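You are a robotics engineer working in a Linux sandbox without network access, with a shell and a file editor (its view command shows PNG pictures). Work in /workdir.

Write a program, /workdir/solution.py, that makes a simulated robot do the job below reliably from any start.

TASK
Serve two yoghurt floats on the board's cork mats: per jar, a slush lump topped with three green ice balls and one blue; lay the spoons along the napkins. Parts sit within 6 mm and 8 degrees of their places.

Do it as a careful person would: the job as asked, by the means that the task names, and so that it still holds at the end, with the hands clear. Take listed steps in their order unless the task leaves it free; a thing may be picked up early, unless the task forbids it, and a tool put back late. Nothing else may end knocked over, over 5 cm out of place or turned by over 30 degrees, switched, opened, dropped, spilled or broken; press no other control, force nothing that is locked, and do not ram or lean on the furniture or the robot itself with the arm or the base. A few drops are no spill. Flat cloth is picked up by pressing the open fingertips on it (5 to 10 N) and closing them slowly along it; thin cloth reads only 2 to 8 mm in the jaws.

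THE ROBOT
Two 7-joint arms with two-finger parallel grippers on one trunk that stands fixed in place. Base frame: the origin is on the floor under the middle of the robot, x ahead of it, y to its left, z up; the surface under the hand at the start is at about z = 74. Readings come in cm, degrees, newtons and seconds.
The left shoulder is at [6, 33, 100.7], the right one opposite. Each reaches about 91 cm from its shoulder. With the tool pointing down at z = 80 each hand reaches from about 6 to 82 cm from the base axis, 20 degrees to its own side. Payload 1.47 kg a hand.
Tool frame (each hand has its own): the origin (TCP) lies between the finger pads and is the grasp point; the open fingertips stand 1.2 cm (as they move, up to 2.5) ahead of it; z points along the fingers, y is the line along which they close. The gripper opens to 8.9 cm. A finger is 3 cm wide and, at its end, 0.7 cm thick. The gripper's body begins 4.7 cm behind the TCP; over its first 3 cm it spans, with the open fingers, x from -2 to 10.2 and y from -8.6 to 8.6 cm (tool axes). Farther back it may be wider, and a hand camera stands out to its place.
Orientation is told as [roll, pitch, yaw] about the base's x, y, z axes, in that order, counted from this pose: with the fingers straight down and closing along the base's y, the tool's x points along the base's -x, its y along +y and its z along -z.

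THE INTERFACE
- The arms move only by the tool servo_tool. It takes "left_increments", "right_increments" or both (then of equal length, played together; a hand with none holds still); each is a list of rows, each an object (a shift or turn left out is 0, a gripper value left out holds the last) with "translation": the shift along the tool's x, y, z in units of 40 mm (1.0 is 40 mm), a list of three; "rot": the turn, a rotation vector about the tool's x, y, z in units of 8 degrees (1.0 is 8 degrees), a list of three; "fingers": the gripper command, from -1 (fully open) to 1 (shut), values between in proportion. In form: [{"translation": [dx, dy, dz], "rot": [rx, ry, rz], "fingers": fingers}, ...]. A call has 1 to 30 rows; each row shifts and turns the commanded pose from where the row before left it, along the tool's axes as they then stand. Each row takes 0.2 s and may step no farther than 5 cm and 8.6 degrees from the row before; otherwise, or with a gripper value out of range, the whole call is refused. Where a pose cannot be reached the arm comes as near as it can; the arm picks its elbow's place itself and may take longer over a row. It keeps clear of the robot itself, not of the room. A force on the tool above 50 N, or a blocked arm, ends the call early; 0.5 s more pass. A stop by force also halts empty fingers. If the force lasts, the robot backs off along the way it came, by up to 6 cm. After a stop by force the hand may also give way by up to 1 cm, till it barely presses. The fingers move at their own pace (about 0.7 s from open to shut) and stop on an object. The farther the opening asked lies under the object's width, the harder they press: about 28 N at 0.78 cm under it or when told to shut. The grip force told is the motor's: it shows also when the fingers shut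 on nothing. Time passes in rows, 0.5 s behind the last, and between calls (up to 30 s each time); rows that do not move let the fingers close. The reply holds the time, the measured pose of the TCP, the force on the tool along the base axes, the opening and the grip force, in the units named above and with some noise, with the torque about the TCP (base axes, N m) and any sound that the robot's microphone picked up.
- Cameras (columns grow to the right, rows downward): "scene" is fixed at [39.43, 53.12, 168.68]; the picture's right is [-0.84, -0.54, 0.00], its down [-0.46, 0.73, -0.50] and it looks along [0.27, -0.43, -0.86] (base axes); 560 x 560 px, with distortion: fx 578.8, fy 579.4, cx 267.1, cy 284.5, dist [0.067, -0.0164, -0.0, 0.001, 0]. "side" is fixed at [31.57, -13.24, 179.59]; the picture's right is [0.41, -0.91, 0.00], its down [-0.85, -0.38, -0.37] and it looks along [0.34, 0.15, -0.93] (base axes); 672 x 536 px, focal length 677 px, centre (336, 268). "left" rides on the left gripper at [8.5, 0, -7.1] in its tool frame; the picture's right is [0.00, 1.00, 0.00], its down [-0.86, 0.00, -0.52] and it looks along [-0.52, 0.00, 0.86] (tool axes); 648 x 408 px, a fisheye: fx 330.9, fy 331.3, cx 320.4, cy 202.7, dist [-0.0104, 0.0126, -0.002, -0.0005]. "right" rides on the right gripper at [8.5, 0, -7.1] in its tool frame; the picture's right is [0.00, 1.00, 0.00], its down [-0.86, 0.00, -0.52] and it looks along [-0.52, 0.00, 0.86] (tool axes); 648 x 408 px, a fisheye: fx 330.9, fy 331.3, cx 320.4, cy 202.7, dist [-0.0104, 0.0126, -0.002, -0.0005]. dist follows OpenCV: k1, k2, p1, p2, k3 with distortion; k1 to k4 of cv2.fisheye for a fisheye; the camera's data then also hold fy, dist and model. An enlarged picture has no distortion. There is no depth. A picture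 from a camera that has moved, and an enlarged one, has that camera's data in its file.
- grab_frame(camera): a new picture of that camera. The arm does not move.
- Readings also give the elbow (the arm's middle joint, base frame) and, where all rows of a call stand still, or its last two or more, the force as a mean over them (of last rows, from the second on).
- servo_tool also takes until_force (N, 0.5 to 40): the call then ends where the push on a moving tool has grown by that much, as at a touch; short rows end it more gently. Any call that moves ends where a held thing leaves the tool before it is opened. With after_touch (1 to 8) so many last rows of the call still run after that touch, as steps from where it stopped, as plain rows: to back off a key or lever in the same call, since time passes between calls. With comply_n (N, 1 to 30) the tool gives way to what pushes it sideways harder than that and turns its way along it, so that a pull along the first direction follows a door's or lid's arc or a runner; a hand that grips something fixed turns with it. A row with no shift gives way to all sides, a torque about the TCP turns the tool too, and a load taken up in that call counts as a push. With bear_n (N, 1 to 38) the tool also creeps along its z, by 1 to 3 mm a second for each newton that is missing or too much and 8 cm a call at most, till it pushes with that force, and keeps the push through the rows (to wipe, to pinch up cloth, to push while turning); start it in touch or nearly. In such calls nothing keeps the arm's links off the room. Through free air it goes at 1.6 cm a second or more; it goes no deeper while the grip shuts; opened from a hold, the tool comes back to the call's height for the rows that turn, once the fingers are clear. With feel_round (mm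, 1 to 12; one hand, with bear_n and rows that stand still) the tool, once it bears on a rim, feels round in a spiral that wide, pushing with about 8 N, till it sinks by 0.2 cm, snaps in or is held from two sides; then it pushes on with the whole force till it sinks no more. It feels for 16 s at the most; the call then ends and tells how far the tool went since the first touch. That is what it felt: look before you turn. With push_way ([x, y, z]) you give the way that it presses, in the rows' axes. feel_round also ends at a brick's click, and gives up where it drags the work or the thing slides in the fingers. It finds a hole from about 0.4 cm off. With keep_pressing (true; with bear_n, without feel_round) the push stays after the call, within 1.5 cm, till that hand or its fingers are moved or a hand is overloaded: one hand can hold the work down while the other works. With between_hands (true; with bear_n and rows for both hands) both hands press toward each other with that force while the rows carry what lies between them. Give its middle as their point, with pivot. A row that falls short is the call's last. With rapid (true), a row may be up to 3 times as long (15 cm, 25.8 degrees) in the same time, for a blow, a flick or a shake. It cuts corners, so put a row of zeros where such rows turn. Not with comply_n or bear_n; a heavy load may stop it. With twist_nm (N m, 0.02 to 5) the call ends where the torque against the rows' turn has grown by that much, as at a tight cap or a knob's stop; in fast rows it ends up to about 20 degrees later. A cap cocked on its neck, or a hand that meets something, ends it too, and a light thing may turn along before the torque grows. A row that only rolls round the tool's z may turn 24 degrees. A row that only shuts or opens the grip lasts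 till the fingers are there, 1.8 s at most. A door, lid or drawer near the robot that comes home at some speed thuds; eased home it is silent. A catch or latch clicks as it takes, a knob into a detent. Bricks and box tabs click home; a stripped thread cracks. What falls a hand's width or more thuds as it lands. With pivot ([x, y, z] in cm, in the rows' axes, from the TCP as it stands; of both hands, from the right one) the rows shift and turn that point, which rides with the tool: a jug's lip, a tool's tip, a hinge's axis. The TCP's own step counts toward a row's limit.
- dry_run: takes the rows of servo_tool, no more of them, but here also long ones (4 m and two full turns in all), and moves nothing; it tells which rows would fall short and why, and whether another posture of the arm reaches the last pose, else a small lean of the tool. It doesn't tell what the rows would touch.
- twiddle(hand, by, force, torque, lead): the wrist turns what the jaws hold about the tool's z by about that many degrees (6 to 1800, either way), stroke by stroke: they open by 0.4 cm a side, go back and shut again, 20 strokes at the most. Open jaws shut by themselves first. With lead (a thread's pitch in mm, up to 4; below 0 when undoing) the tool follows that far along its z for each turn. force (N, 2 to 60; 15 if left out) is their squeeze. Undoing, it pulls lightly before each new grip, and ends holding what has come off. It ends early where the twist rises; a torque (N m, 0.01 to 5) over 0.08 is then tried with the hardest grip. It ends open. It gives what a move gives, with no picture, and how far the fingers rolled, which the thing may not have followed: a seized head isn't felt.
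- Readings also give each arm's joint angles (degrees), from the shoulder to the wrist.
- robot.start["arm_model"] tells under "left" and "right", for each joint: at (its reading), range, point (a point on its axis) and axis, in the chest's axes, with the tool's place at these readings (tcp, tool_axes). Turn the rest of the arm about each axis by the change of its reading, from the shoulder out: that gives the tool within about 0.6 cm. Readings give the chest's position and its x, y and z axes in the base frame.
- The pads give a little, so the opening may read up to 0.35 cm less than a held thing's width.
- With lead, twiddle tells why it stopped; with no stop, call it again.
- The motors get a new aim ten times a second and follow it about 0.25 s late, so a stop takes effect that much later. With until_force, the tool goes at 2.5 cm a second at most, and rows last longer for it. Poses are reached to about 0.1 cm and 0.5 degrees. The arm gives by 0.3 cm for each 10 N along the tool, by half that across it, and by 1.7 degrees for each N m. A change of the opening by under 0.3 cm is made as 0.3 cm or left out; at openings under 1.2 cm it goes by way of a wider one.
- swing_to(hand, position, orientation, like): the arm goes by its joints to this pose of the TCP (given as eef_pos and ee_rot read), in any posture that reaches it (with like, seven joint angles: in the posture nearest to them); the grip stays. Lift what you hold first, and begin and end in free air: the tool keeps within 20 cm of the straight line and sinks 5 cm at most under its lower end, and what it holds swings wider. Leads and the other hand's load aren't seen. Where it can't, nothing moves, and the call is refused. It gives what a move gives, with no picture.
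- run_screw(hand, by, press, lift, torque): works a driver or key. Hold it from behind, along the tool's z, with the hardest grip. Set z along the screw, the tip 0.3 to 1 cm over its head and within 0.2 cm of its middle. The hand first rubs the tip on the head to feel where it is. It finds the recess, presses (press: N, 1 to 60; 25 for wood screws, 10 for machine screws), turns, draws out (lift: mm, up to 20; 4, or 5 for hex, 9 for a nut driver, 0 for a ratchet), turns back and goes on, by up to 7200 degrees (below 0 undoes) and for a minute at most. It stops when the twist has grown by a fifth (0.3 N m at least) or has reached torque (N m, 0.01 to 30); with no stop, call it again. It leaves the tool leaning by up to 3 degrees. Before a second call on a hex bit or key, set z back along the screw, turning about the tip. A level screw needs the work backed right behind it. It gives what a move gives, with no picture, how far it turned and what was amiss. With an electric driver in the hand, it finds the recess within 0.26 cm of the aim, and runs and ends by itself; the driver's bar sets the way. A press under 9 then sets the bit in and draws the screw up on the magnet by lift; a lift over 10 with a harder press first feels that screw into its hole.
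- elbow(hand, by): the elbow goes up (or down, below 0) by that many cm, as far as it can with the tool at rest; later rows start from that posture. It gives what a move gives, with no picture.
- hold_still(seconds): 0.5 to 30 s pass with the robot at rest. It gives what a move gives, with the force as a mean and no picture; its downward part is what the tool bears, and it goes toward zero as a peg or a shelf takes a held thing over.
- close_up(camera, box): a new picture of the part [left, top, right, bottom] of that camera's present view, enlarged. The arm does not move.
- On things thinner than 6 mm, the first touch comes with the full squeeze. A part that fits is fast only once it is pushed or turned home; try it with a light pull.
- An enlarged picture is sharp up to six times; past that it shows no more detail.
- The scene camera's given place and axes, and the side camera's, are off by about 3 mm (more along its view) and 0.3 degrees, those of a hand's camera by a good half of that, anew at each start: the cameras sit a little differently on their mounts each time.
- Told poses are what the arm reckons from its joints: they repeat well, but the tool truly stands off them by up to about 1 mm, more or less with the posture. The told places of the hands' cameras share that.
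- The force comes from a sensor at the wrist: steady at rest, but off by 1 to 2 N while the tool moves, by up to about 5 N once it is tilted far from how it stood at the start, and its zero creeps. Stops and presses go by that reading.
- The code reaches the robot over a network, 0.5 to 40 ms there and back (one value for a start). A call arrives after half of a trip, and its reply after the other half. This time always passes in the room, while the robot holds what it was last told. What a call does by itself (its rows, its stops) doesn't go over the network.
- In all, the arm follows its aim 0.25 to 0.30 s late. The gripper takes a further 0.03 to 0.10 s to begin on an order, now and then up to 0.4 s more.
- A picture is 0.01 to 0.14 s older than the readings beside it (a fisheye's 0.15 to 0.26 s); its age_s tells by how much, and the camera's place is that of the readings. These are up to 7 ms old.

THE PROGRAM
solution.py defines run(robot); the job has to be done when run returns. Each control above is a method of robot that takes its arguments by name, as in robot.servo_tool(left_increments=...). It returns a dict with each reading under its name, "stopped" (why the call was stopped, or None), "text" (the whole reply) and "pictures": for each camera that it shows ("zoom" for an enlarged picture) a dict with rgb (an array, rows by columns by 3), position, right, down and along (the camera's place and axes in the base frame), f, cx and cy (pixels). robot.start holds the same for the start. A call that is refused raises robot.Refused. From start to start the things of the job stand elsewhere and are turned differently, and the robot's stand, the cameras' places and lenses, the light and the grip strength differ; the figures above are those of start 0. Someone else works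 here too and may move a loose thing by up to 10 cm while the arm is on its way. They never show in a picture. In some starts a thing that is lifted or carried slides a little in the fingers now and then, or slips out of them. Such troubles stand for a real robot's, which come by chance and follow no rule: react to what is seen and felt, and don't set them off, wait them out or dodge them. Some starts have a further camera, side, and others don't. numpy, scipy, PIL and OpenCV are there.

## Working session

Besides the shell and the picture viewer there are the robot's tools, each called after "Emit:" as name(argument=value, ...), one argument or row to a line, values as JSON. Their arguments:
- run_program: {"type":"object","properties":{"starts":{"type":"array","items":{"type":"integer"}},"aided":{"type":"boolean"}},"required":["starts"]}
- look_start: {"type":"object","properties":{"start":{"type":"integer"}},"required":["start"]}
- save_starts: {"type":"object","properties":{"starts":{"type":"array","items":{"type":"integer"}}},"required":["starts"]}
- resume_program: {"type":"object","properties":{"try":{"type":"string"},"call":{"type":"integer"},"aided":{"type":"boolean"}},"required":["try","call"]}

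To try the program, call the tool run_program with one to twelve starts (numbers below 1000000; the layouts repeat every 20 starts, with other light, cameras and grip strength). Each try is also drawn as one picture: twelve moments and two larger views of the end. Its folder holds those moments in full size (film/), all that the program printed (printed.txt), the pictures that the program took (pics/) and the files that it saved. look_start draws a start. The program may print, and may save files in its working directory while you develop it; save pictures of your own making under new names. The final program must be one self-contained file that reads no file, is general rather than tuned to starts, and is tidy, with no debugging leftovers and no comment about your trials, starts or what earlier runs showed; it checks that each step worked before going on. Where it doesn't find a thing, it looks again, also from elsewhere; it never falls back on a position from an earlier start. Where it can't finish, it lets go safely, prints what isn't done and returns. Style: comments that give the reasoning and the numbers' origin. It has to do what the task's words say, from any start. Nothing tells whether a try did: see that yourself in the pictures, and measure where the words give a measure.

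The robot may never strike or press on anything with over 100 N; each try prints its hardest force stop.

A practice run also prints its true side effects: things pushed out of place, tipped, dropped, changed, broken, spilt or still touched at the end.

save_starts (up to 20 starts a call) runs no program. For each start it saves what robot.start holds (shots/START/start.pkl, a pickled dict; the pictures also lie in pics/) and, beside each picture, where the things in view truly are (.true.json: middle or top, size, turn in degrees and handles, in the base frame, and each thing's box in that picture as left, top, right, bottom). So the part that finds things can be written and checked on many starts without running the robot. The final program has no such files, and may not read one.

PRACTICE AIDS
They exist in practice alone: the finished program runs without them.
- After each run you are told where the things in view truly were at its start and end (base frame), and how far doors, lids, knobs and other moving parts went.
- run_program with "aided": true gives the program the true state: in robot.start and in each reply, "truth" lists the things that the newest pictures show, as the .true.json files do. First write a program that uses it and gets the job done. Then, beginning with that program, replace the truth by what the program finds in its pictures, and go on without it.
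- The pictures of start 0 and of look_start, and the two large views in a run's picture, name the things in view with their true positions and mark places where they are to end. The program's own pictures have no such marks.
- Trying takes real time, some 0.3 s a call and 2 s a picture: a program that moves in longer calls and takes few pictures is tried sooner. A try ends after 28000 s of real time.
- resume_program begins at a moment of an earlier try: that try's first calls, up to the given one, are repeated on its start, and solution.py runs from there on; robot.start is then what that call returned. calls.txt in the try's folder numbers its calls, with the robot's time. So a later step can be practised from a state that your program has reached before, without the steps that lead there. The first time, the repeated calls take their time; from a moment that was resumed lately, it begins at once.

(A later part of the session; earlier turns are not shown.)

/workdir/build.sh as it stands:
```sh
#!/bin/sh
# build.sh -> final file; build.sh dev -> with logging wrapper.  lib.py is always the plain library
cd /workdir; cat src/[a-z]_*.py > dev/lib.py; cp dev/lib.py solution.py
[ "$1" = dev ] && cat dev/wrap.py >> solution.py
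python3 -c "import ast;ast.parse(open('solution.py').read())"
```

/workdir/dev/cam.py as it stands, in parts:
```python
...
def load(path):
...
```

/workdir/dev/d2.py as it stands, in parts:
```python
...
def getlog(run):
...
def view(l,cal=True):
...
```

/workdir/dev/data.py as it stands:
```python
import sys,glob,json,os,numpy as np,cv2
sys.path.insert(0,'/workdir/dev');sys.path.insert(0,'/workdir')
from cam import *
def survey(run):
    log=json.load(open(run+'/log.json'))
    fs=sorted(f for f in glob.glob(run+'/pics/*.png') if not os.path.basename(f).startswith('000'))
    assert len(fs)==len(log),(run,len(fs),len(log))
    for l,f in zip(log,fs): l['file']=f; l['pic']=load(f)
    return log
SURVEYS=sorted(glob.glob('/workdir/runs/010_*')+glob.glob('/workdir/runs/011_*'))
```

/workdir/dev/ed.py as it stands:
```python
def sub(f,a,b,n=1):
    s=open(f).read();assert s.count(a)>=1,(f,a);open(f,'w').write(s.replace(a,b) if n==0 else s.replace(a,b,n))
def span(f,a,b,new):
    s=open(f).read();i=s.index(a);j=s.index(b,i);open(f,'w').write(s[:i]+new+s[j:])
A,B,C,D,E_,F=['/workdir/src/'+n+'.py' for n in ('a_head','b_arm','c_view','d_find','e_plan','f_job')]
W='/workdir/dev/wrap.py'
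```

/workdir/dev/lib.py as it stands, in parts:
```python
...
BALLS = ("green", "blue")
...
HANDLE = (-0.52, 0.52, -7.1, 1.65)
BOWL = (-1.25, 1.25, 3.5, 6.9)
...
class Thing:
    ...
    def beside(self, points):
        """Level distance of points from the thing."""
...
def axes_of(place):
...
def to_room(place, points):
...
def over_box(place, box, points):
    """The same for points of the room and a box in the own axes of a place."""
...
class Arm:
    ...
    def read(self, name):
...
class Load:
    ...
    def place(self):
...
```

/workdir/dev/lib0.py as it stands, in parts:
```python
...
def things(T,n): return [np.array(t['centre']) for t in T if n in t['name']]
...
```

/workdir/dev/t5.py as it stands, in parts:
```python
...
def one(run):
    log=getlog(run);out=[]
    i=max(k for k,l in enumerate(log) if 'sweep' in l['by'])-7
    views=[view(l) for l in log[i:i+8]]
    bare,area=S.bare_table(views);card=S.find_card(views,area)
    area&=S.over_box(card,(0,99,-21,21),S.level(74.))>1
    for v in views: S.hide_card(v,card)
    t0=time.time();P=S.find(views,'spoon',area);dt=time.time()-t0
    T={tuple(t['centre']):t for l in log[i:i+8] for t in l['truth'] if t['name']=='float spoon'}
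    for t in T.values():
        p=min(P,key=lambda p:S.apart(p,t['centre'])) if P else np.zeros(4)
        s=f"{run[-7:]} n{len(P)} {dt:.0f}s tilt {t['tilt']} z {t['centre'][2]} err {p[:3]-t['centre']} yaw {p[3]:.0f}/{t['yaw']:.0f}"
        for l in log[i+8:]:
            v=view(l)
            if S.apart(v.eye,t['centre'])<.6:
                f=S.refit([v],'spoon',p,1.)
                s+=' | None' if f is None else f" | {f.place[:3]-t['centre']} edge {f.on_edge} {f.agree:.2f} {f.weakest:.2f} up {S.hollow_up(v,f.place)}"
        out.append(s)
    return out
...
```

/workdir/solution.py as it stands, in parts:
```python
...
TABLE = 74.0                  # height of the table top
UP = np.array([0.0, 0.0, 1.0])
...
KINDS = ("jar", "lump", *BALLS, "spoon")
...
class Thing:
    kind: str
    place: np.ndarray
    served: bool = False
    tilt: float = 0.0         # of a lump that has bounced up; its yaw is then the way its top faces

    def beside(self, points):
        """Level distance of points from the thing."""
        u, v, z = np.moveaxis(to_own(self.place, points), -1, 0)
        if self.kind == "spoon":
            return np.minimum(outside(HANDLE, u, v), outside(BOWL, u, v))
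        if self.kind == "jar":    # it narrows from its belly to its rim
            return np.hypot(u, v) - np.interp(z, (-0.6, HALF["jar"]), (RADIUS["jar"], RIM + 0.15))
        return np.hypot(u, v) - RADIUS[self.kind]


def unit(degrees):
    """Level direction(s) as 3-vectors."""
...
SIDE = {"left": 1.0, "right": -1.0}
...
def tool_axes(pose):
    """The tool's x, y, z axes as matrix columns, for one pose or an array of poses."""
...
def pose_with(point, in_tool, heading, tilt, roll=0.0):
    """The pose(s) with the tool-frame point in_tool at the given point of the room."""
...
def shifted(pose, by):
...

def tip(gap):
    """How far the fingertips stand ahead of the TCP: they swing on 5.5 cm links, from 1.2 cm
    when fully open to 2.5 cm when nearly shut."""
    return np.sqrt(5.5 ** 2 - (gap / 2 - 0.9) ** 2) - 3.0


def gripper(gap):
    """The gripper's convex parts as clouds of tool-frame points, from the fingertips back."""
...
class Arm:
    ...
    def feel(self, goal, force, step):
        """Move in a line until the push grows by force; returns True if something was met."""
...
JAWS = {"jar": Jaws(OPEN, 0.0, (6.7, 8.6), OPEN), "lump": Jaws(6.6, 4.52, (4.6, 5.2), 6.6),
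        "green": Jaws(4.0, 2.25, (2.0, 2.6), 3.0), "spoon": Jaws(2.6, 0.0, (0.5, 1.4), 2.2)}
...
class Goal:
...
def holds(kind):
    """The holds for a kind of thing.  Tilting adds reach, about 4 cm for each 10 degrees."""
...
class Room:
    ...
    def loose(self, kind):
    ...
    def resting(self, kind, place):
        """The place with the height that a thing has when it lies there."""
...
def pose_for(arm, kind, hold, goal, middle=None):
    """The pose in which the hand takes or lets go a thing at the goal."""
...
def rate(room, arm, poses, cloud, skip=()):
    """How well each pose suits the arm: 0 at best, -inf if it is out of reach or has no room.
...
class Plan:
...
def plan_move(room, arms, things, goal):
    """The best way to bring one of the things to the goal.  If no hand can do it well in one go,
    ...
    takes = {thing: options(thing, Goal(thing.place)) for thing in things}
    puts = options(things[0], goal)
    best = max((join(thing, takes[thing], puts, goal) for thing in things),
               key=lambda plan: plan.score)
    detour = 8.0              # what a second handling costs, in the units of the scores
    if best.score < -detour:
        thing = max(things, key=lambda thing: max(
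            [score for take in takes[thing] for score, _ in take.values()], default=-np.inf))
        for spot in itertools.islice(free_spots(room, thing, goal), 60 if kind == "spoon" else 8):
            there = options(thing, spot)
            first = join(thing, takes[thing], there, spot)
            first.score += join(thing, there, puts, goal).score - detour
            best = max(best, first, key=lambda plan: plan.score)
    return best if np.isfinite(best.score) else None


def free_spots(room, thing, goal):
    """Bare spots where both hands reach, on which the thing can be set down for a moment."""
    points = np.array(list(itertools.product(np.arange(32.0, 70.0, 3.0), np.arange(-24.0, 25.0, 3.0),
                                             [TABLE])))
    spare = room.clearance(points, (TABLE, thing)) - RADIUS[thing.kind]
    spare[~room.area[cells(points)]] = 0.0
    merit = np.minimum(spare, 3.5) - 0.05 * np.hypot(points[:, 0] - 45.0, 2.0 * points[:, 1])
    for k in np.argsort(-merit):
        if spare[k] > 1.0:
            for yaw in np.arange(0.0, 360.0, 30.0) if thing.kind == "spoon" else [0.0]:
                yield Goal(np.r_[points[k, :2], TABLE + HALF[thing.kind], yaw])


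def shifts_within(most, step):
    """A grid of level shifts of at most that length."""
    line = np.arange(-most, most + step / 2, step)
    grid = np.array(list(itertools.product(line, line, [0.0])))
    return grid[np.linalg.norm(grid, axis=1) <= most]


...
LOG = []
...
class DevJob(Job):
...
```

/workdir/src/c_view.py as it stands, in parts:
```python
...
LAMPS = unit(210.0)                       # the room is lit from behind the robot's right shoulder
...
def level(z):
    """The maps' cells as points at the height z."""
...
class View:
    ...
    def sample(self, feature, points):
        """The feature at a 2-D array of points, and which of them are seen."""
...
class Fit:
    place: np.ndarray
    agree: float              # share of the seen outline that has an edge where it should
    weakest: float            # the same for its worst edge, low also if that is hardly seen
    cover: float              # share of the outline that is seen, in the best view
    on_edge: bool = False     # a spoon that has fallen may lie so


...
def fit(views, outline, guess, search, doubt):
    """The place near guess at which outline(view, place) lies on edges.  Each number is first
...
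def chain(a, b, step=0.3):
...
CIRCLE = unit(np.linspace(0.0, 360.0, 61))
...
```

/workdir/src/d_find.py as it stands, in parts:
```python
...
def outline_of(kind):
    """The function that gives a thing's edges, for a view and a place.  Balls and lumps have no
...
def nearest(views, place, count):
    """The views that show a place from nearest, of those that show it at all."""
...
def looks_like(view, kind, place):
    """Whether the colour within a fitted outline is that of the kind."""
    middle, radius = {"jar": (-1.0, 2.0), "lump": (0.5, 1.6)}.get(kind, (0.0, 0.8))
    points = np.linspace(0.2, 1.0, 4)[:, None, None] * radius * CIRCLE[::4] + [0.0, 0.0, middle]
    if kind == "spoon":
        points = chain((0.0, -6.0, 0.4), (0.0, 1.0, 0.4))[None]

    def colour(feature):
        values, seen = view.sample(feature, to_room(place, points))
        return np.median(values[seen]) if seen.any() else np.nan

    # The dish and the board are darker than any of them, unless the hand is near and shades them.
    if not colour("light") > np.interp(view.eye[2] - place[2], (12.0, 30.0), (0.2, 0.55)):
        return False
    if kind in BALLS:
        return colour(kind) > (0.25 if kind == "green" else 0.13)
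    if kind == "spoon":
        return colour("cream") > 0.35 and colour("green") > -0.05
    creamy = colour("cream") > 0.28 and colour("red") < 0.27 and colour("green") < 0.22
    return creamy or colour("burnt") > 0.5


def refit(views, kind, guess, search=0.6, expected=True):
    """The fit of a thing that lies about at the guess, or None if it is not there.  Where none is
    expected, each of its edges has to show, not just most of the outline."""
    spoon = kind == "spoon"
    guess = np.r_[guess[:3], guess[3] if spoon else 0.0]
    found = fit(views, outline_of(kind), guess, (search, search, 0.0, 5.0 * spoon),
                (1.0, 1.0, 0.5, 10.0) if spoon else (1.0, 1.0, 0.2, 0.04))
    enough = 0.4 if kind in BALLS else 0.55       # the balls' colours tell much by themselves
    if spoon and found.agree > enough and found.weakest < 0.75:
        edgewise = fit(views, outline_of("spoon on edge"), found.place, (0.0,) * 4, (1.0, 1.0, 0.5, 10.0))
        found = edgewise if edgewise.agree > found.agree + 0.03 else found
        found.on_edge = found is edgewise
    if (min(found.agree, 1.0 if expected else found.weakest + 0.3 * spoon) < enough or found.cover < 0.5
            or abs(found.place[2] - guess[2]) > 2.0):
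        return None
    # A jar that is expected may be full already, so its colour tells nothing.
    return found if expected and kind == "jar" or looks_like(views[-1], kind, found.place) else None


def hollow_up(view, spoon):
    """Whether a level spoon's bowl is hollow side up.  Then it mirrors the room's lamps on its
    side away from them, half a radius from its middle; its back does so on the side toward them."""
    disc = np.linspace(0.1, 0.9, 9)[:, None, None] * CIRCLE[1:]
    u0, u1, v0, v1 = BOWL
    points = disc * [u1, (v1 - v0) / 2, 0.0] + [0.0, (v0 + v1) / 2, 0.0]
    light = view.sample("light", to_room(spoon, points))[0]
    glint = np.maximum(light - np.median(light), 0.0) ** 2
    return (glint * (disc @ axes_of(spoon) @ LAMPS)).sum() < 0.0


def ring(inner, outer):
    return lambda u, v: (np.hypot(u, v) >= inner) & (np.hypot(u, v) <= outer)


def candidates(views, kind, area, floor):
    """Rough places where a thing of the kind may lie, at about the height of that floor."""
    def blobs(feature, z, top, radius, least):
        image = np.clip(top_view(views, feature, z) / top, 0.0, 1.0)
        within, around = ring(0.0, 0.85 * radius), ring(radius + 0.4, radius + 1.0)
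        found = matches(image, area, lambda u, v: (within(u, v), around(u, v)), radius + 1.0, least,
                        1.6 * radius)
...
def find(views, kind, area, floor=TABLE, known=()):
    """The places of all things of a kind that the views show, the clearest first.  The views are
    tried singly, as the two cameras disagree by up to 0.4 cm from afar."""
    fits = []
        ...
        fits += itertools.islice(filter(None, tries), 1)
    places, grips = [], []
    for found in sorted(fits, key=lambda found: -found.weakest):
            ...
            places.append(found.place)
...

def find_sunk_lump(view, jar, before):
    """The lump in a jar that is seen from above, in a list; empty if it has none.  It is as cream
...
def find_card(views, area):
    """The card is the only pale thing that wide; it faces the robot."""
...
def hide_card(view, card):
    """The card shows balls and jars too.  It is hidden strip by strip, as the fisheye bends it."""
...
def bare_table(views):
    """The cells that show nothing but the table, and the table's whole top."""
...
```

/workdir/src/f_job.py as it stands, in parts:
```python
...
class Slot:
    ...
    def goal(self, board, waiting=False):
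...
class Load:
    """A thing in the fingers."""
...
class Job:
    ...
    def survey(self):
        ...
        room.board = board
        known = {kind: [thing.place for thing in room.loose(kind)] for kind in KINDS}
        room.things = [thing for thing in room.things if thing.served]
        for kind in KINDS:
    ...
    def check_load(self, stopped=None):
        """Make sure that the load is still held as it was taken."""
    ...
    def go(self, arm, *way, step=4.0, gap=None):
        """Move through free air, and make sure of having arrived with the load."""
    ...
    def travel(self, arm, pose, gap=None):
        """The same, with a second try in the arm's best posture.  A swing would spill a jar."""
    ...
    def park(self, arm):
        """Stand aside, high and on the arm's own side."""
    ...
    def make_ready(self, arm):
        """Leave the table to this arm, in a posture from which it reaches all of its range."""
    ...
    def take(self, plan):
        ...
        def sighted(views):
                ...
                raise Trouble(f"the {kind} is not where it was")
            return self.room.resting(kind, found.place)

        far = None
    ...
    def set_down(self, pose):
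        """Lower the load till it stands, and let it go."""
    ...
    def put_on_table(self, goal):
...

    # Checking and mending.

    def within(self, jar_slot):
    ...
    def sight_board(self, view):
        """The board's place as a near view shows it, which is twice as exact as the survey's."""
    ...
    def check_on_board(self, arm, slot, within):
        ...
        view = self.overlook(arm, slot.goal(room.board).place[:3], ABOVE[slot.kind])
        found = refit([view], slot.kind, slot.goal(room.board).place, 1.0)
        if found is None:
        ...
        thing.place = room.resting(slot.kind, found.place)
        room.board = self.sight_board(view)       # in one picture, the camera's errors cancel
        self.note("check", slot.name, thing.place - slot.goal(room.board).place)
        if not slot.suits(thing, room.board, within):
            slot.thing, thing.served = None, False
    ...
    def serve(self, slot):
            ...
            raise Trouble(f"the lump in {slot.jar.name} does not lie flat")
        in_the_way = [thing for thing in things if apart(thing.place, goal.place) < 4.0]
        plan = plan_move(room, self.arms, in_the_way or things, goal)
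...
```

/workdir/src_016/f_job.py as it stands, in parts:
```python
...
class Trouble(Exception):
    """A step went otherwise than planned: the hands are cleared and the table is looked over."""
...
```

View /tmp/a.png

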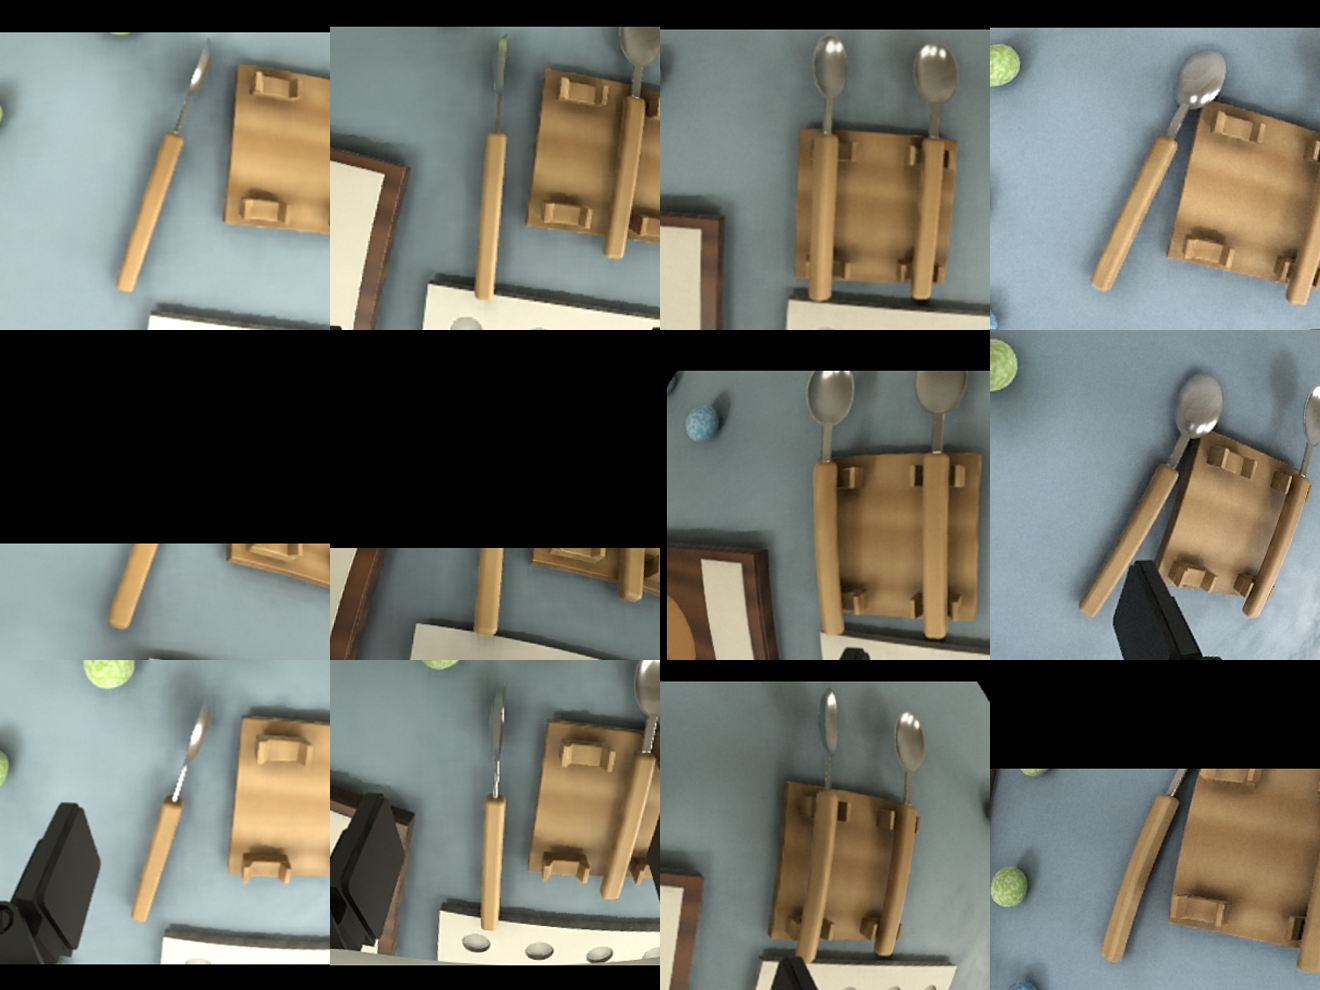

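```bash
cd /workdir/dev; cat > t7.py <<'E'
from d2 import *
import itertools
for r in sys.argv[1:]:
    log=getlog('038_start'+r)
    i=max(k for k,l in enumerate(log) if 'sweep' in l['by'])-7
    views=[view(l) for l in log[i:i+8]]
    bare,area=S.bare_table(views);card=S.find_card(views,area)
    area&=S.over_box(card,(0,99,-21,21),S.level(74.))>1
    for v in views: S.hide_card(v,card)
    print(r,{(tuple(t['centre']),t['yaw'],t['tilt']) for l in log[i:i+8] for t in l['truth'] if t['name']=='float spoon'})
    for g in S.candidates(views,'spoon',area,74.):
        fs=[S.refit([v],'spoon',g,1.,False) for v in S.nearest(views,g,3)]
        if any(fs): print('  ',g,*['| -' if f is None else f"| {f.place.round(1)} {f.agree:.2f} {f.weakest:.2f} {'E'*f.on_edge}" for f in fs])
E
python3 t7.py 22 29 31
```

```text
22 {((73.4, -19.7, 74.7), 76.0, 160), ((75.1, -28.5, 76.1), -91.0, 0)}
   [ 72.92 -19.32  76.1  258.  ] | [ 73.1 -19.4  76.  255.6] 0.90 0.83  | [ 72.9 -20.7  76.4 254.9] 0.72 0.30 E | [ 73.  -18.2  76.1 255.7] 0.89 0.80 
   [ 74.97 -28.5   76.1  270.  ] | [ 75.1 -28.5  76.  269. ] 0.98 0.93  | [ 75.1 -28.6  76.  269.5] 0.72 0.68  | [ 75.  -28.6  75.8 270.4] 0.92 0.67 
   [ 70.42 -18.82  76.1  258.  ] | - | - | [ 71.4 -17.7  76.2 255.7] 0.65 0.50 
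   [ 72.47 -28.5   76.1  270.  ] | [ 72.8 -28.6  76.3 268. ] 0.64 0.37 E | - | [ 73.1 -28.2  76.2 269.8] 0.61 0.27 
   [ 73.17 -19.57  74.5  258.  ] | [ 73.3 -19.7  74.7 255.5] 0.96 0.83  | [ 73.2 -19.9  74.5 255.3] 0.60 0.59  | [ 73.3 -19.4  74.8 255.7] 0.95 0.77 
   [ 70.67 -19.07  74.5  258.  ] | - | - | [ 70.7 -18.8  74.7 255.4] 0.62 0.53 
   [ 72.83 -19.68  74.5   78.  ] | - | - | [ 73.  -19.7  74.3  74.3] 0.62 0.58 E
29 {((70.9, -29.5, 75.3), -87.0, 0), ((67.5, -22.7, 75.3), -180.0, 90)}
   [ 61.29 -23.28  76.1   96.  ] | [ 62.  -23.1  75.4  95. ] 0.82 0.30 E | - | -
   [ 66.71 -22.72  76.1  276.  ] | - | [ 67.5 -23.4  77.1 274.9] 0.83 0.33 E | [ 67.5 -22.2  75.8 277.8] 0.73 0.43 E
   [ 63.79 -23.03  76.1   96.  ] | - | [ 64.5 -23.4  76.5  94.5] 0.68 0.31  | -
   [ 69.21 -22.47  76.1  276.  ] | - | [ 70.  -23.2  76.9 274. ] 0.63 0.27 E | -
   [ 64.21 -22.97  76.1  276.  ] | - | [ 63.9 -23.5  76.6 276.6] 0.71 0.43 E | -
   [ 66.29 -22.78  76.1   96.  ] | - | [ 66.6 -23.3  76.7  94. ] 0.66 0.58 E | -
   [ 69.71 -29.47  76.1  276.  ] | [ 71.  -29.4  75.3 273.1] 0.96 0.83  | [ 70.8 -29.3  75.7 273.8] 0.93 0.90  | [ 70.  -28.8  76.  273.7] 0.64 0.60 
   [ 67.21 -29.47  76.1  276.  ] | - | [ 67.2 -29.4  75.8 272.5] 0.63 0.27  | -
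   [ 72.21 -29.22  76.1  276.  ] | [ 71.  -29.4  75.2 273.1] 0.96 0.83  | - | [ 71.7 -28.7  76.  273.4] 0.61 0.43 
   [ 69.29 -29.53  76.1   96.  ] | - | [ 68.8 -29.3  75.9  93.3] 0.58 0.25  | -
   [ 63.04 -23.03  74.5   96.  ] | [ 62.  -23.1  75.3  95. ] 0.82 0.30 E | - | -
   [ 68.46 -22.47  74.5  276.  ] | - | [ 67.5 -22.8  75.8 274.9] 0.84 0.37 E | [ 67.5 -22.4  75.5 277.7] 0.72 0.40 E
   [ 60.54 -23.28  74.5   96.  ] | [ 62.  -23.1  75.2  95. ] 0.82 0.30 E | - | -
   [ 65.96 -22.72  74.5  276.  ] | [ 67.4 -22.7  75.2 275.5] 0.82 0.27 E | [ 66.3 -22.8  75.5 276. ] 0.77 0.37 E | -
   [ 65.54 -22.78  74.5   96.  ] | - | [ 65.3 -22.6  74.8  93.3] 0.64 0.31  | -
   [ 63.42 -22.93  74.5  282.  ] | - | [ 62.5 -22.8  74.8 279.9] 0.78 0.77 E | -
   [ 69.46 -29.22  74.5  276.  ] | [ 71.  -29.3  74.8 273. ] 0.95 0.77  | [ 70.9 -30.   74.3 272.7] 0.88 0.67 E | [ 70.4 -30.5  74.5 274.1] 0.65 0.62 
   [ 66.96 -29.78  74.5  264.  ] | - | [ 66.7 -30.2  74.3 269.7] 0.73 0.53 E | -
31 {((77.3, 0.0, 74.5), 100.0, 180), ((78.6, -11.3, 76.2), -76.0, 1)}
   [ 78.42 -11.43  76.1  282.  ] | [ 78.6 -11.3  76.  283.6] 0.95 0.80  | [ 78.6 -11.8  75.7 282.6] 0.72 0.63  | [ 78.6 -11.6  76.4 284.3] 0.73 0.72 
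   [ 77.42   0.07  76.1  282.  ] | [ 76.9   0.4  76.  280.1] 0.87 0.70  | [ 77.   -0.5  75.9 279.7] 0.88 0.77  | [ 76.9   0.9  75.7 280.1] 0.88 0.67 
   [ 74.74  -0.39  76.1  294.  ] | - | - | [ 75.3  -2.   76.1 284.7] 0.59 0.37 
   [ 78.03 -11.5   76.1   90.  ] | - | [ 78.  -11.6  76.2  98.2] 0.64 0.33 E | -
   [ 77.17   0.07  74.5  282.  ] | [ 77.3   0.1  74.9 280. ] 0.90 0.60  | [ 77.3  -0.1  74.8 279.7] 0.94 0.73  | [ 77.2  -0.1  74.7 280.2] 0.92 0.63 
   [ 74.33  -0.57  74.5  102.  ] | - | - | [73.8 -0.7 74.8 96.8] 0.65 0.50 E
   [ 79.67   0.57  74.5  282.  ] | - | - | [ 78.    0.   74.6 280.5] 0.77 0.40 
   [ 74.46  -0.72  74.5  276.  ] | [ 75.   -0.5  75.1 281.9] 0.65 0.60 E | [ 75.4  -0.2  75.  279.9] 0.61 0.30 E | -
   [ 78.67 -11.43  74.5  282.  ] | [ 78.9 -11.3  75.  283.4] 0.88 0.70  | [ 78.7 -12.2  75.1 282.6] 0.72 0.63  | [ 78.7 -10.8  75.3 283.1] 0.63 0.47 
```

```bash
cd /workdir; python3 - <<'E'
import sys;sys.path.insert(0,'dev')
from ed import *
span(D,"def refit(","def ring(",'''def refit(views, kind, guess, search=0.6, expected=True):
    """The fit of a thing that lies about at the guess, or None if it is not there.  Where none is
    expected, each of its edges has to show, unless nearly all of the outline does."""
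    spoon = kind.startswith("spoon")
    guess = np.r_[guess[:3], guess[3] if spoon else 0.0]
    found = fit(views, outline_of(kind), guess, (search, search, 0.0, 5.0 * spoon),
                (1.0, 1.0, 0.5, 10.0) if spoon else (1.0, 1.0, 0.2, 0.04))
    enough = 0.4 if kind in BALLS else 0.55       # the balls' colours tell much by themselves
    shown = found.agree if expected or found.agree > 0.7 else found.weakest
    if shown < enough or found.cover < 0.5 or abs(found.place[2] - guess[2]) > 2.0:
        return None
    # A jar that is expected may be full already, so its colour tells nothing.
    return found if expected and kind == "jar" or looks_like(views[-1], kind, found.place) else None


def upside_down(view, spoon):
    """Whether a spoon that is seen from above shows its back.  That mirrors the room's lamps half
    a radius from the bowl's middle toward them; the hollow side does so as far the other way."""
    disc = np.linspace(0.1, 0.9, 9)[:, None, None] * CIRCLE[1:]
    u0, u1, v0, v1 = BOWL
    points = disc * [u1, (v1 - v0) / 2, 0.0] + [0.0, (v0 + v1) / 2, 0.0]
    light = view.sample("light", to_room(spoon, points))[0]
    glint = np.maximum(light - np.median(light), 0.0) ** 2
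    return (glint * (disc @ axes_of(spoon) @ LAMPS - 0.1)).sum() > 0.0


def sight_on_board(view, kind, guess):
    """The jar or spoon that was put at the guess, as a view from above shows it, or None.  A
    spoon that fell before may have been taken by mistake end for end, on its edge or upside down."""
    found = refit([view], kind, guess, 1.0)
    if found is None or kind == "jar":
        return found and Thing(kind, found.place)
    turned = np.r_[to_room(found.place, [0.0, HANDLE[2] + HANDLE[3], 0.0]), found.place[3] + 180.0]
    fits = [(found.agree + 0.03, found.place, 0.0)]
    for shape, place in ((kind, turned), ("spoon on edge", found.place), ("spoon on edge", turned)):
        other = refit([view], shape, place, 0.3)
        fits += [(other.agree, other.place, 90.0 * (shape != kind))] if other else []
    _, place, tilt = max(fits, key=lambda option: option[0])
    return Thing(kind, place, tilt=tilt or 180.0 * upside_down(view, place))


''')
sub(C,"    on_edge: bool = False     # a spoon that has fallen may lie so\n","")
sub(D,'''    if kind == "spoon":
        points = chain(''','''    if kind.startswith("spoon"):
        points = chain(''')
sub(D,'''    if kind == "spoon":
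        return colour("cream")''','''    if kind.startswith("spoon"):
        return colour("cream")''')
span(D,"    places, grips = [], []","def find_sunk_lump",'''    things = []
    for found in sorted(fits, key=lambda found: -found.agree - 0.3 * found.weakest):
        grip = to_room(found.place, [0.0, (HANDLE[2] + HANDLE[3]) / 2 * (kind == "spoon"), 0.0])
        if all(other.beside(grip) > (2.0 if kind == "spoon" else 0.5) for other in things):
            things.append(Thing(kind, found.place))
    return [thing.place for thing in things]


''')
E
./build.sh dev; cd dev; python3 - <<'E'
s=open('t5.py').read()
s=s.replace("""                f=S.refit([v],'spoon',p,1.)
""","""                f=S.sight_on_board(v,'spoon',p)
""").replace(""" edge {f.on_edge} {f.agree:.2f} {f.weakest:.2f} up {S.hollow_up(v,f.place)}""",""" {f.place[3]:.0f} tilt {f.tilt}""")
open('t5.py','w').write(s)
E
python3 t5.py
```

```text
start20 n2 7s tilt 0 z 76.1 err [ 0.07  0.   -0.17] yaw 263/-97 | [-0.01  0.02 -0.09] 263 tilt 0.0
start20 n2 7s tilt 8 z 75.3 err [ 0.12 -0.02 -0.4 ] yaw 308/-51 | [ 0.09  0.16 -0.17] 310 tilt 0.0
start21 n2 7s tilt 0 z 76.1 err [ 0.03 -0.05  0.03] yaw 269/-92 | [-0.02 -0.    0.02] 268 tilt 0.0
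start21 n2 7s tilt 0 z 76.1 err [ 0.12 -0.1  -0.07] yaw 269/-92 | [ 0.01 -0.    0.  ] 268 tilt 0.0
start22 n2 7s tilt 160 z 74.7 err [-0.09  0.    0.02] yaw 255/76 | [-0.1   0.02  0.12] 256 tilt 180.0
start22 n2 7s tilt 0 z 76.1 err [-0.01  0.01 -0.09] yaw 269/-91 | [-0.05  0.01 -0.04] 269 tilt 0.0
start23 n2 6s tilt 180 z 74.5 err [0.25 0.07 1.43] yaw 259/79 | [-0.07 -0.02  0.6 ] 259 tilt 180.0
start23 n2 6s tilt 0 z 76.1 err [-0.06 -0.03 -0.05] yaw 256/-104 | [-0.05 -0.02  0.03] 256 tilt 0.0
start24 n2 7s tilt 0 z 76.1 err [-0.02 -0.06 -0.16] yaw 274/-86 | [-0.07 -0.02 -0.04] 274 tilt 0.0
start24 n2 7s tilt 0 z 76.1 err [-0.04  0.03  0.03] yaw 274/-87 | [-0.05  0.04 -0.04] 273 tilt 0.0
start25 n2 6s tilt 0 z 76.2 err [-0.13 -0.13 -0.03] yaw 270/-90 | [-0.03 -0.18  0.01] 270 tilt 0.0
start25 n2 6s tilt 0 z 76.1 err [-0.09 -0.14 -0.01] yaw 267/-93 | [-0.02 -0.18 -0.  ] 267 tilt 0.0
start26 n2 6s tilt 90 z 74.9 err [ 0.19 -0.05  0.19] yaw 264/175 | [-0.01  0.02 -0.43] 265 tilt 90.0
start26 n2 6s tilt 0 z 76.2 err [-0.1  -0.09  0.06] yaw 10/10 | [-0.09  0.01  0.09] 10 tilt 0.0
start27 n1 6s tilt 180 z 74.5 err [ 0.15 -0.    0.63] yaw 262/82 | [ 0.06 -0.04  0.23] 262 tilt 180.0
start27 n1 6s tilt 180 z 74.5 err [ 1.25 -2.1   0.63] yaw 262/90 | [ 1.07 -2.08  0.57] 262 tilt 180.0
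start28 n2 6s tilt 44 z 76.3 err [-5.5  -0.26 -0.02] yaw 93/-87 | [-0.07 -0.06  0.03] 273 tilt 90.0
start28 n2 6s tilt 0 z 76.1 err [-0.08  0.02 -0.13] yaw 274/-87 | [-0.05 -0.    0.03] 274 tilt 0.0
start29 n2 6s tilt 90 z 75.3 err [-0.13  0.   -0.25] yaw 275/-180 | [-0.04  0.05 -0.09] 275 tilt 90.0
start29 n2 6s tilt 0 z 75.3 err [ 0.05  0.1  -0.04] yaw 273/-87 | [-0.01  0.08 -0.07] 273 tilt 0.0
start30 n2 6s tilt 0 z 76.1 err [-0.3  -0.06  0.42] yaw 139/138 | [3.47 4.04 0.13] 319 tilt 0.0
start30 n2 6s tilt 0 z 76.1 err [-0.12  0.09 -0.15] yaw 252/-108 | [-0.06 -0.01 -0.01] 252 tilt 0.0
start31 n2 6s tilt 180 z 74.5 err [0.   0.13 0.45] yaw 280/100 | [-0.07 -0.04  0.02] 280 tilt 180.0
start31 n2 6s tilt 1 z 76.2 err [ 0.04 -0.01 -0.16] yaw 284/-76 | [-0.    0.01 -0.07] 284 tilt 0.0
```

```bash
cd /workdir/dev; cat data.py | head -30; python3 - <<'E'
from d2 import *
for s in range(20):
    T=[t for f in glob.glob(f'/workdir/shots/{s}/**/*.true.json',recursive=True) for t in (lambda j: j if isinstance(j,list) else j.get('things',[]))(json.load(open(f)))]
    b=[t for t in T if t['name']=='serving board']
    if b:
        p=np.r_[b[0]['centre'],b[0]['yaw']];print(s,p.round(),[S.to_room(p,[u,0,0])[:2].round() for u in S.MATS])
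E
```

```text
import sys,glob,json,os,numpy as np,cv2
sys.path.insert(0,'/workdir/dev');sys.path.insert(0,'/workdir')
from cam import *
def survey(run):
    log=json.load(open(run+'/log.json'))
    fs=sorted(f for f in glob.glob(run+'/pics/*.png') if not os.path.basename(f).startswith('000'))
    assert len(fs)==len(log),(run,len(fs),len(log))
    for l,f in zip(log,fs): l['file']=f; l['pic']=load(f)
    return log
SURVEYS=sorted(glob.glob('/workdir/runs/010_*')+glob.glob('/workdir/runs/011_*'))
0 [73.  3. 75. 95.] [array([74., -8.]), array([72.,  8.])]
1 [ 56.   6.  75. -85.] [array([55., 17.]), array([56.,  1.])]
2 [  65.    2.   75. -178.] [array([76.,  2.]), array([60.,  2.])]
3 [ 60.   4.  75. -92.] [array([60., 15.]), array([60., -1.])]
4 [63. -0. 75. -3.] [array([52.,  0.]), array([68., -1.])]
5 [ 58.   5.  75. -90.] [array([58., 16.]), array([58.,  0.])]
6 [44.  3. 75. 10.] [array([33.,  1.]), array([48.,  4.])]
7 [ 58.  10.  75. -90.] [array([58., 21.]), array([58.,  5.])]
8 [ 58.  -5.  75. -90.] [array([58.,  6.]), array([ 58., -10.])]
9 [ 62.  -2.  75. -97.] [array([63.,  9.]), array([61., -7.])]
10 [ 46.   8.  75. 162.] [array([56.,  4.]), array([41.,  9.])]
11 [ 69.  17.  75. -84.] [array([68., 28.]), array([70., 12.])]
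12 [ 57.   9.  75. -89.] [array([57., 20.]), array([57.,  4.])]
13 [ 62.   4.  75. -84.] [array([61., 15.]), array([63., -1.])]
14 [56.  9. 75.  0.] [array([46.,  9.]), array([62.,  9.])]
15 [49.  9. 75.  0.] [array([38.,  9.]), array([54.,  9.])]
16 [68. 16. 75. 99.] [array([70.,  5.]), array([68., 21.])]
17 [64. -7. 75.  5.] [array([53., -8.]), array([69., -7.])]
18 [ 57.   6.  75. -87.] [array([56., 16.]), array([57.,  1.])]
19 [  41.   -2.   75. -169.] [array([52., -0.]), array([36., -3.])]
```

```bash
cd /workdir; python3 - <<'E'
import sys;sys.path.insert(0,'dev')
from ed import *
sub(A,"    tilt: float = 0.0         # of a lump that has bounced up; its yaw is then the way its top faces",
 "    tilt: float = 0.0         # if it has fallen badly; a lump's yaw is then the way its top faces")
sub(E_,"free_spots(room, thing, goal), 60","free_spots(room, thing), 60")
sub(E_,"def free_spots(room, thing, goal):","def free_spots(room, thing):")
sub(E_,"def shifts_within(",'''def plan_pass(room, arms, spoon, place, spare):
    """Each hand's hold and pose for passing a spoon from one to the other just above a place of
    the table, or None.  They lean 45 degrees to their own sides, which is as far as they can so
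    low, and so the spoon ends rolled by a quarter turn."""
    if abs(unit(place[3])[0]) > 0.6 or place[2] > TABLE + 1.0:
        return None           # only beside a spoon that points about ahead do the arms keep apart
    cloud, found = np.vstack(gripper(JAWS["green"].wide)), []
    for arm, v in zip(arms, (-0.2, -5.4)):
        options = []
        for hold in holds("spoon"):
            if hold.family[0] == v and not (hold.tilt or hold.roll):
                upright = pose_for(arm, "spoon", hold, Goal(place))
                roll = -45.0 * SIDE[arm.hand] * np.sign(unit(upright[3])[0])
                pose = pose_with(place[:3] + 2.5 * UP, hold.middle, upright[3], 0.0, roll)
                poses = np.array([upright, pose, drawn_back(pose, 10.0)])
                options.append((rate(room, arm, poses, cloud, [spoon]).min(), hold, pose))
        score, *best = max(options, key=lambda option: option[0])
        if score < spare - 4.0:
            return None
        found.append(best)
    return found


def shifts_within(''')
sub(B,"def tip(gap):",'''def drawn_back(pose, by):
    return shifted(pose, -by * tool_axes(pose)[:, 2])


def tip(gap):''')
span(F,"        found = refit([view], slot.kind, slot.goal(room.board).place, 1.0)","        room.board = self.sight_board(view)       # in one",'''        seen = sight_on_board(view, slot.kind, slot.goal(room.board).place)
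        if seen is None:
            slot.thing, thing.served = None, False
            raise Trouble(f"the {slot.kind} is not where it was put")
        thing.place, thing.tilt = room.resting(slot.kind, seen.place), seen.tilt
''')
sub(F,"thing.place - slot.goal(room.board).place)\n        if not slot.suits","thing.place - slot.goal(room.board).place, thing.tilt)\n        if not slot.suits")
sub(F,"    # Checking and mending.\n",'''    def roll_over(self, spoon):
        """Give a spoon that lies wrong side up a quarter turn, or first bring it to where that can
        be done.  It slides rather than rolls under a finger, so it goes from hand to hand."""
        room, (giver, taker) = self.room, self.arms
        passing = plan_pass(room, self.arms, spoon, spoon.place, 0.0)
        if passing is None:
            spots = (spot for spot in free_spots(room, spoon)
                     if plan_pass(room, self.arms, spoon, spot.place, 2.0))
            plans = [plan_move(room, self.arms, [spoon], spot) for spot in itertools.islice(spots, 4)]
            plan = max(filter(None, plans), key=lambda plan: plan.score, default=None)
            if plan is None:
                raise Trouble("there is no room to turn a spoon over")
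            self.make_ready(plan.arm)
            self.take(plan)
            self.put_on_table(plan.goal)
            return
        (first_hold, giving), (hold, taking) = passing
        place = spoon.place
        self.make_ready(giver)
        self.take(Plan(0.0, giver, spoon, first_hold, None))
        self.go(giver, shifted(giver.aim, 2.5 * UP), giving, step=1.0)
        self.load = None          # from this height, it may be let go if anything goes wrong
        self.travel(taker, drawn_back(taking, 10.0), JAWS["green"].wide)
        if taker.feel(taking, 4.0, 0.4):
            raise Trouble("the fingers met something on the way to the spoon")
        taker.grip(JAWS["spoon"].asked)
        giver.grip(JAWS["spoon"].wide)
        self.go(giver, drawn_back(giver.aim, 10.0), step=1.5)
        self.park(giver)
        spoon.place, spoon.tilt = place, spoon.tilt - 90.0
        self.load = Load(taker, spoon, hold, hold.middle, taker.gap)
        self.check_load()
        pose = pose_for(taker, "spoon", hold, Goal(place))
        self.go(taker, shifted(pose, 2.5 * UP), step=1.0)
        self.set_down(pose)

    # Checking and mending.
''')
sub(F,"        in_the_way = [thing for thing in things if","""        for thing in things:
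            if thing.tilt:
                return self.roll_over(thing)
        in_the_way = [thing for thing in things if""")
# tilt survives a survey
sub(F,"""        known = {kind: [thing.place for thing in room.loose(kind)] for kind in KINDS}
""","""        known = {kind: [thing.place for thing in room.loose(kind)] for kind in KINDS}
""")
# fitted height of a fallen spoon
sub(F,"""            return self.room.resting(kind, found.place)
""","""            place = self.room.resting(kind, found.place)
            if kind == "spoon" and len(views) > 1 and abs(found.place[2] - place[2]) > 0.4:
                return found.place                # it has fallen across something
            return place
""")
E
grep -n "def serve" -A12 src/f_job.py; tail -2 runs/037_start169/calls.txt
cat > dev/x_flip.py <<'E'

def run(robot):
  try:
    job=DevJob(robot);job.slots=job.slots[-2:] if ONLY else job.slots
    job.run()
  except Exception: print('CRASH', traceback.format_exc()[-500:])
  json.dump(LOG, open('log.json', 'w'))
ONLY=1
E
./build.sh dev; cat dev/x_flip.py >> solution.py
```

```text
559:    def serve(self, slot):
560-        """One attempt at a slot, or at the first leg of it."""
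561-        room = self.room
562-        things, goal = room.loose(slot.kind), slot.goal(room.board)
563-        if not things:
564-            raise Trouble(f"no {slot.kind} is in view")
565-        if slot.jar and any(other.thing and other.thing.tilt for other in self.within(slot.jar)):
566-            raise Trouble(f"the lump in {slot.jar.name} does not lie flat")
567-        for thing in things:
568-            if thing.tilt:
569-                return self.roll_over(thing)
570-        in_the_way = [thing for thing in things if apart(thing.place, goal.place) < 4.0]
571-        plan = plan_move(room, self.arms, in_the_way or things, goal)
896 1392.5 s servo_tool
897 1397.0 s servo_tool
```

Emit:
resume_program(
  try="038_start27",
  call=114,
  aided=true,
)

```text
start 27: the program ran to its end; ended at 2227 s after 1247 calls; force stops 0; side effects: none; picture: runs/043_start27/film.png
truly, at the start (base frame, cm): serving board middle [58.0, 10.0, 74.9], turned -90.0 degrees; glass jar middle [75.1, 45.6, 78.6], turned 17.0 degrees; slush lump middle [52.0, 44.0, 75.7], turned -80.0 degrees; float spoon middle [73.7, -20.1, 76.1], turned -98.0 degrees; green ice ball middle [47.2, -3.9, 75.2], turned -84.0 degrees; green ice ball middle [47.2, 19.7, 75.2], turned 46.0 degrees; green ice ball middle [42.7, -33.6, 75.2], turned -124.0 degrees; blue ice ball middle [44.6, -11.0, 75.2], turned -85.0 degrees; glass jar middle [72.2, 11.3, 78.6], turned -56.0 degrees; slush lump middle [53.4, 36.1, 75.7], turned -80.0 degrees; float spoon middle [73.0, -25.2, 76.1], turned -98.0 degrees; green ice ball middle [76.0, 2.3, 75.2], turned -157.0 degrees; green ice ball middle [44.6, -28.4, 75.2], turned 172.0 degrees; green ice ball middle [63.9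, -34.3, 75.2], turned -8.0 degrees; blue ice ball middle [70.5, -1.0, 75.2], turned 173.0 degrees; ice ball mould middle [55.5, -19.0, 74.4], turned -90.0 degrees
truly, at the end (base frame, cm): serving board middle [58.0, 10.0, 74.9], turned -90.0 degrees; glass jar middle [75.1, 45.6, 78.6], turned 17.0 degrees; slush lump middle [52.0, 44.0, 75.7], turned -80.0 degrees; float spoon middle [58.0, -3.0, 76.2], turned -90.0 degrees; green ice ball middle [43.2, -2.7, 75.2], turned -150.0 degrees; green ice ball middle [47.2, 19.7, 75.2], turned 46.0 degrees; green ice ball middle [42.7, -33.6, 75.2], turned -124.0 degrees; blue ice ball middle [44.6, -11.0, 75.2], turned -85.0 degrees; glass jar middle [72.2, 11.3, 78.6], turned -56.0 degrees; slush lump middle [53.4, 36.1, 75.7], turned -80.0 degrees; float spoon middle [58.0, 13.0, 76.2], turned -90.0 degrees; green ice ball middle [76.0, 2.3, 75.2], turned -157.0 degrees; green ice ball middle [44.6, -28.4, 75.2], turned 172.0 degrees; green ice ball middle [63.9, -34.3, 75.2], turned -8.0 degrees; blue ice ball middle [70.5, -1.0, 75.2], turned 173.0 degrees; slush dish middle [52.7, 40.0, 74.4], turned -80.0 degrees
Looking again: the fingers met something on the way down to the spoon.
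Looking again: the fingers met something on the way down to the spoon.
Looking again: the fingers met something on the way down to the spoon.
Looking again: the fingers met something on the way down to the spoon.
Looking again: the fingers met something on the way down to the spoon.
Looking again: the fingers met something on the way down to the spoon.
Looking again: the spoon is not where it was.
Looking again: there is no room to turn a spoon over.
Looking again: the fingers met something on the way down to the spoon.
Looking again: the spoon is not where it was.
Both floats are served.
```

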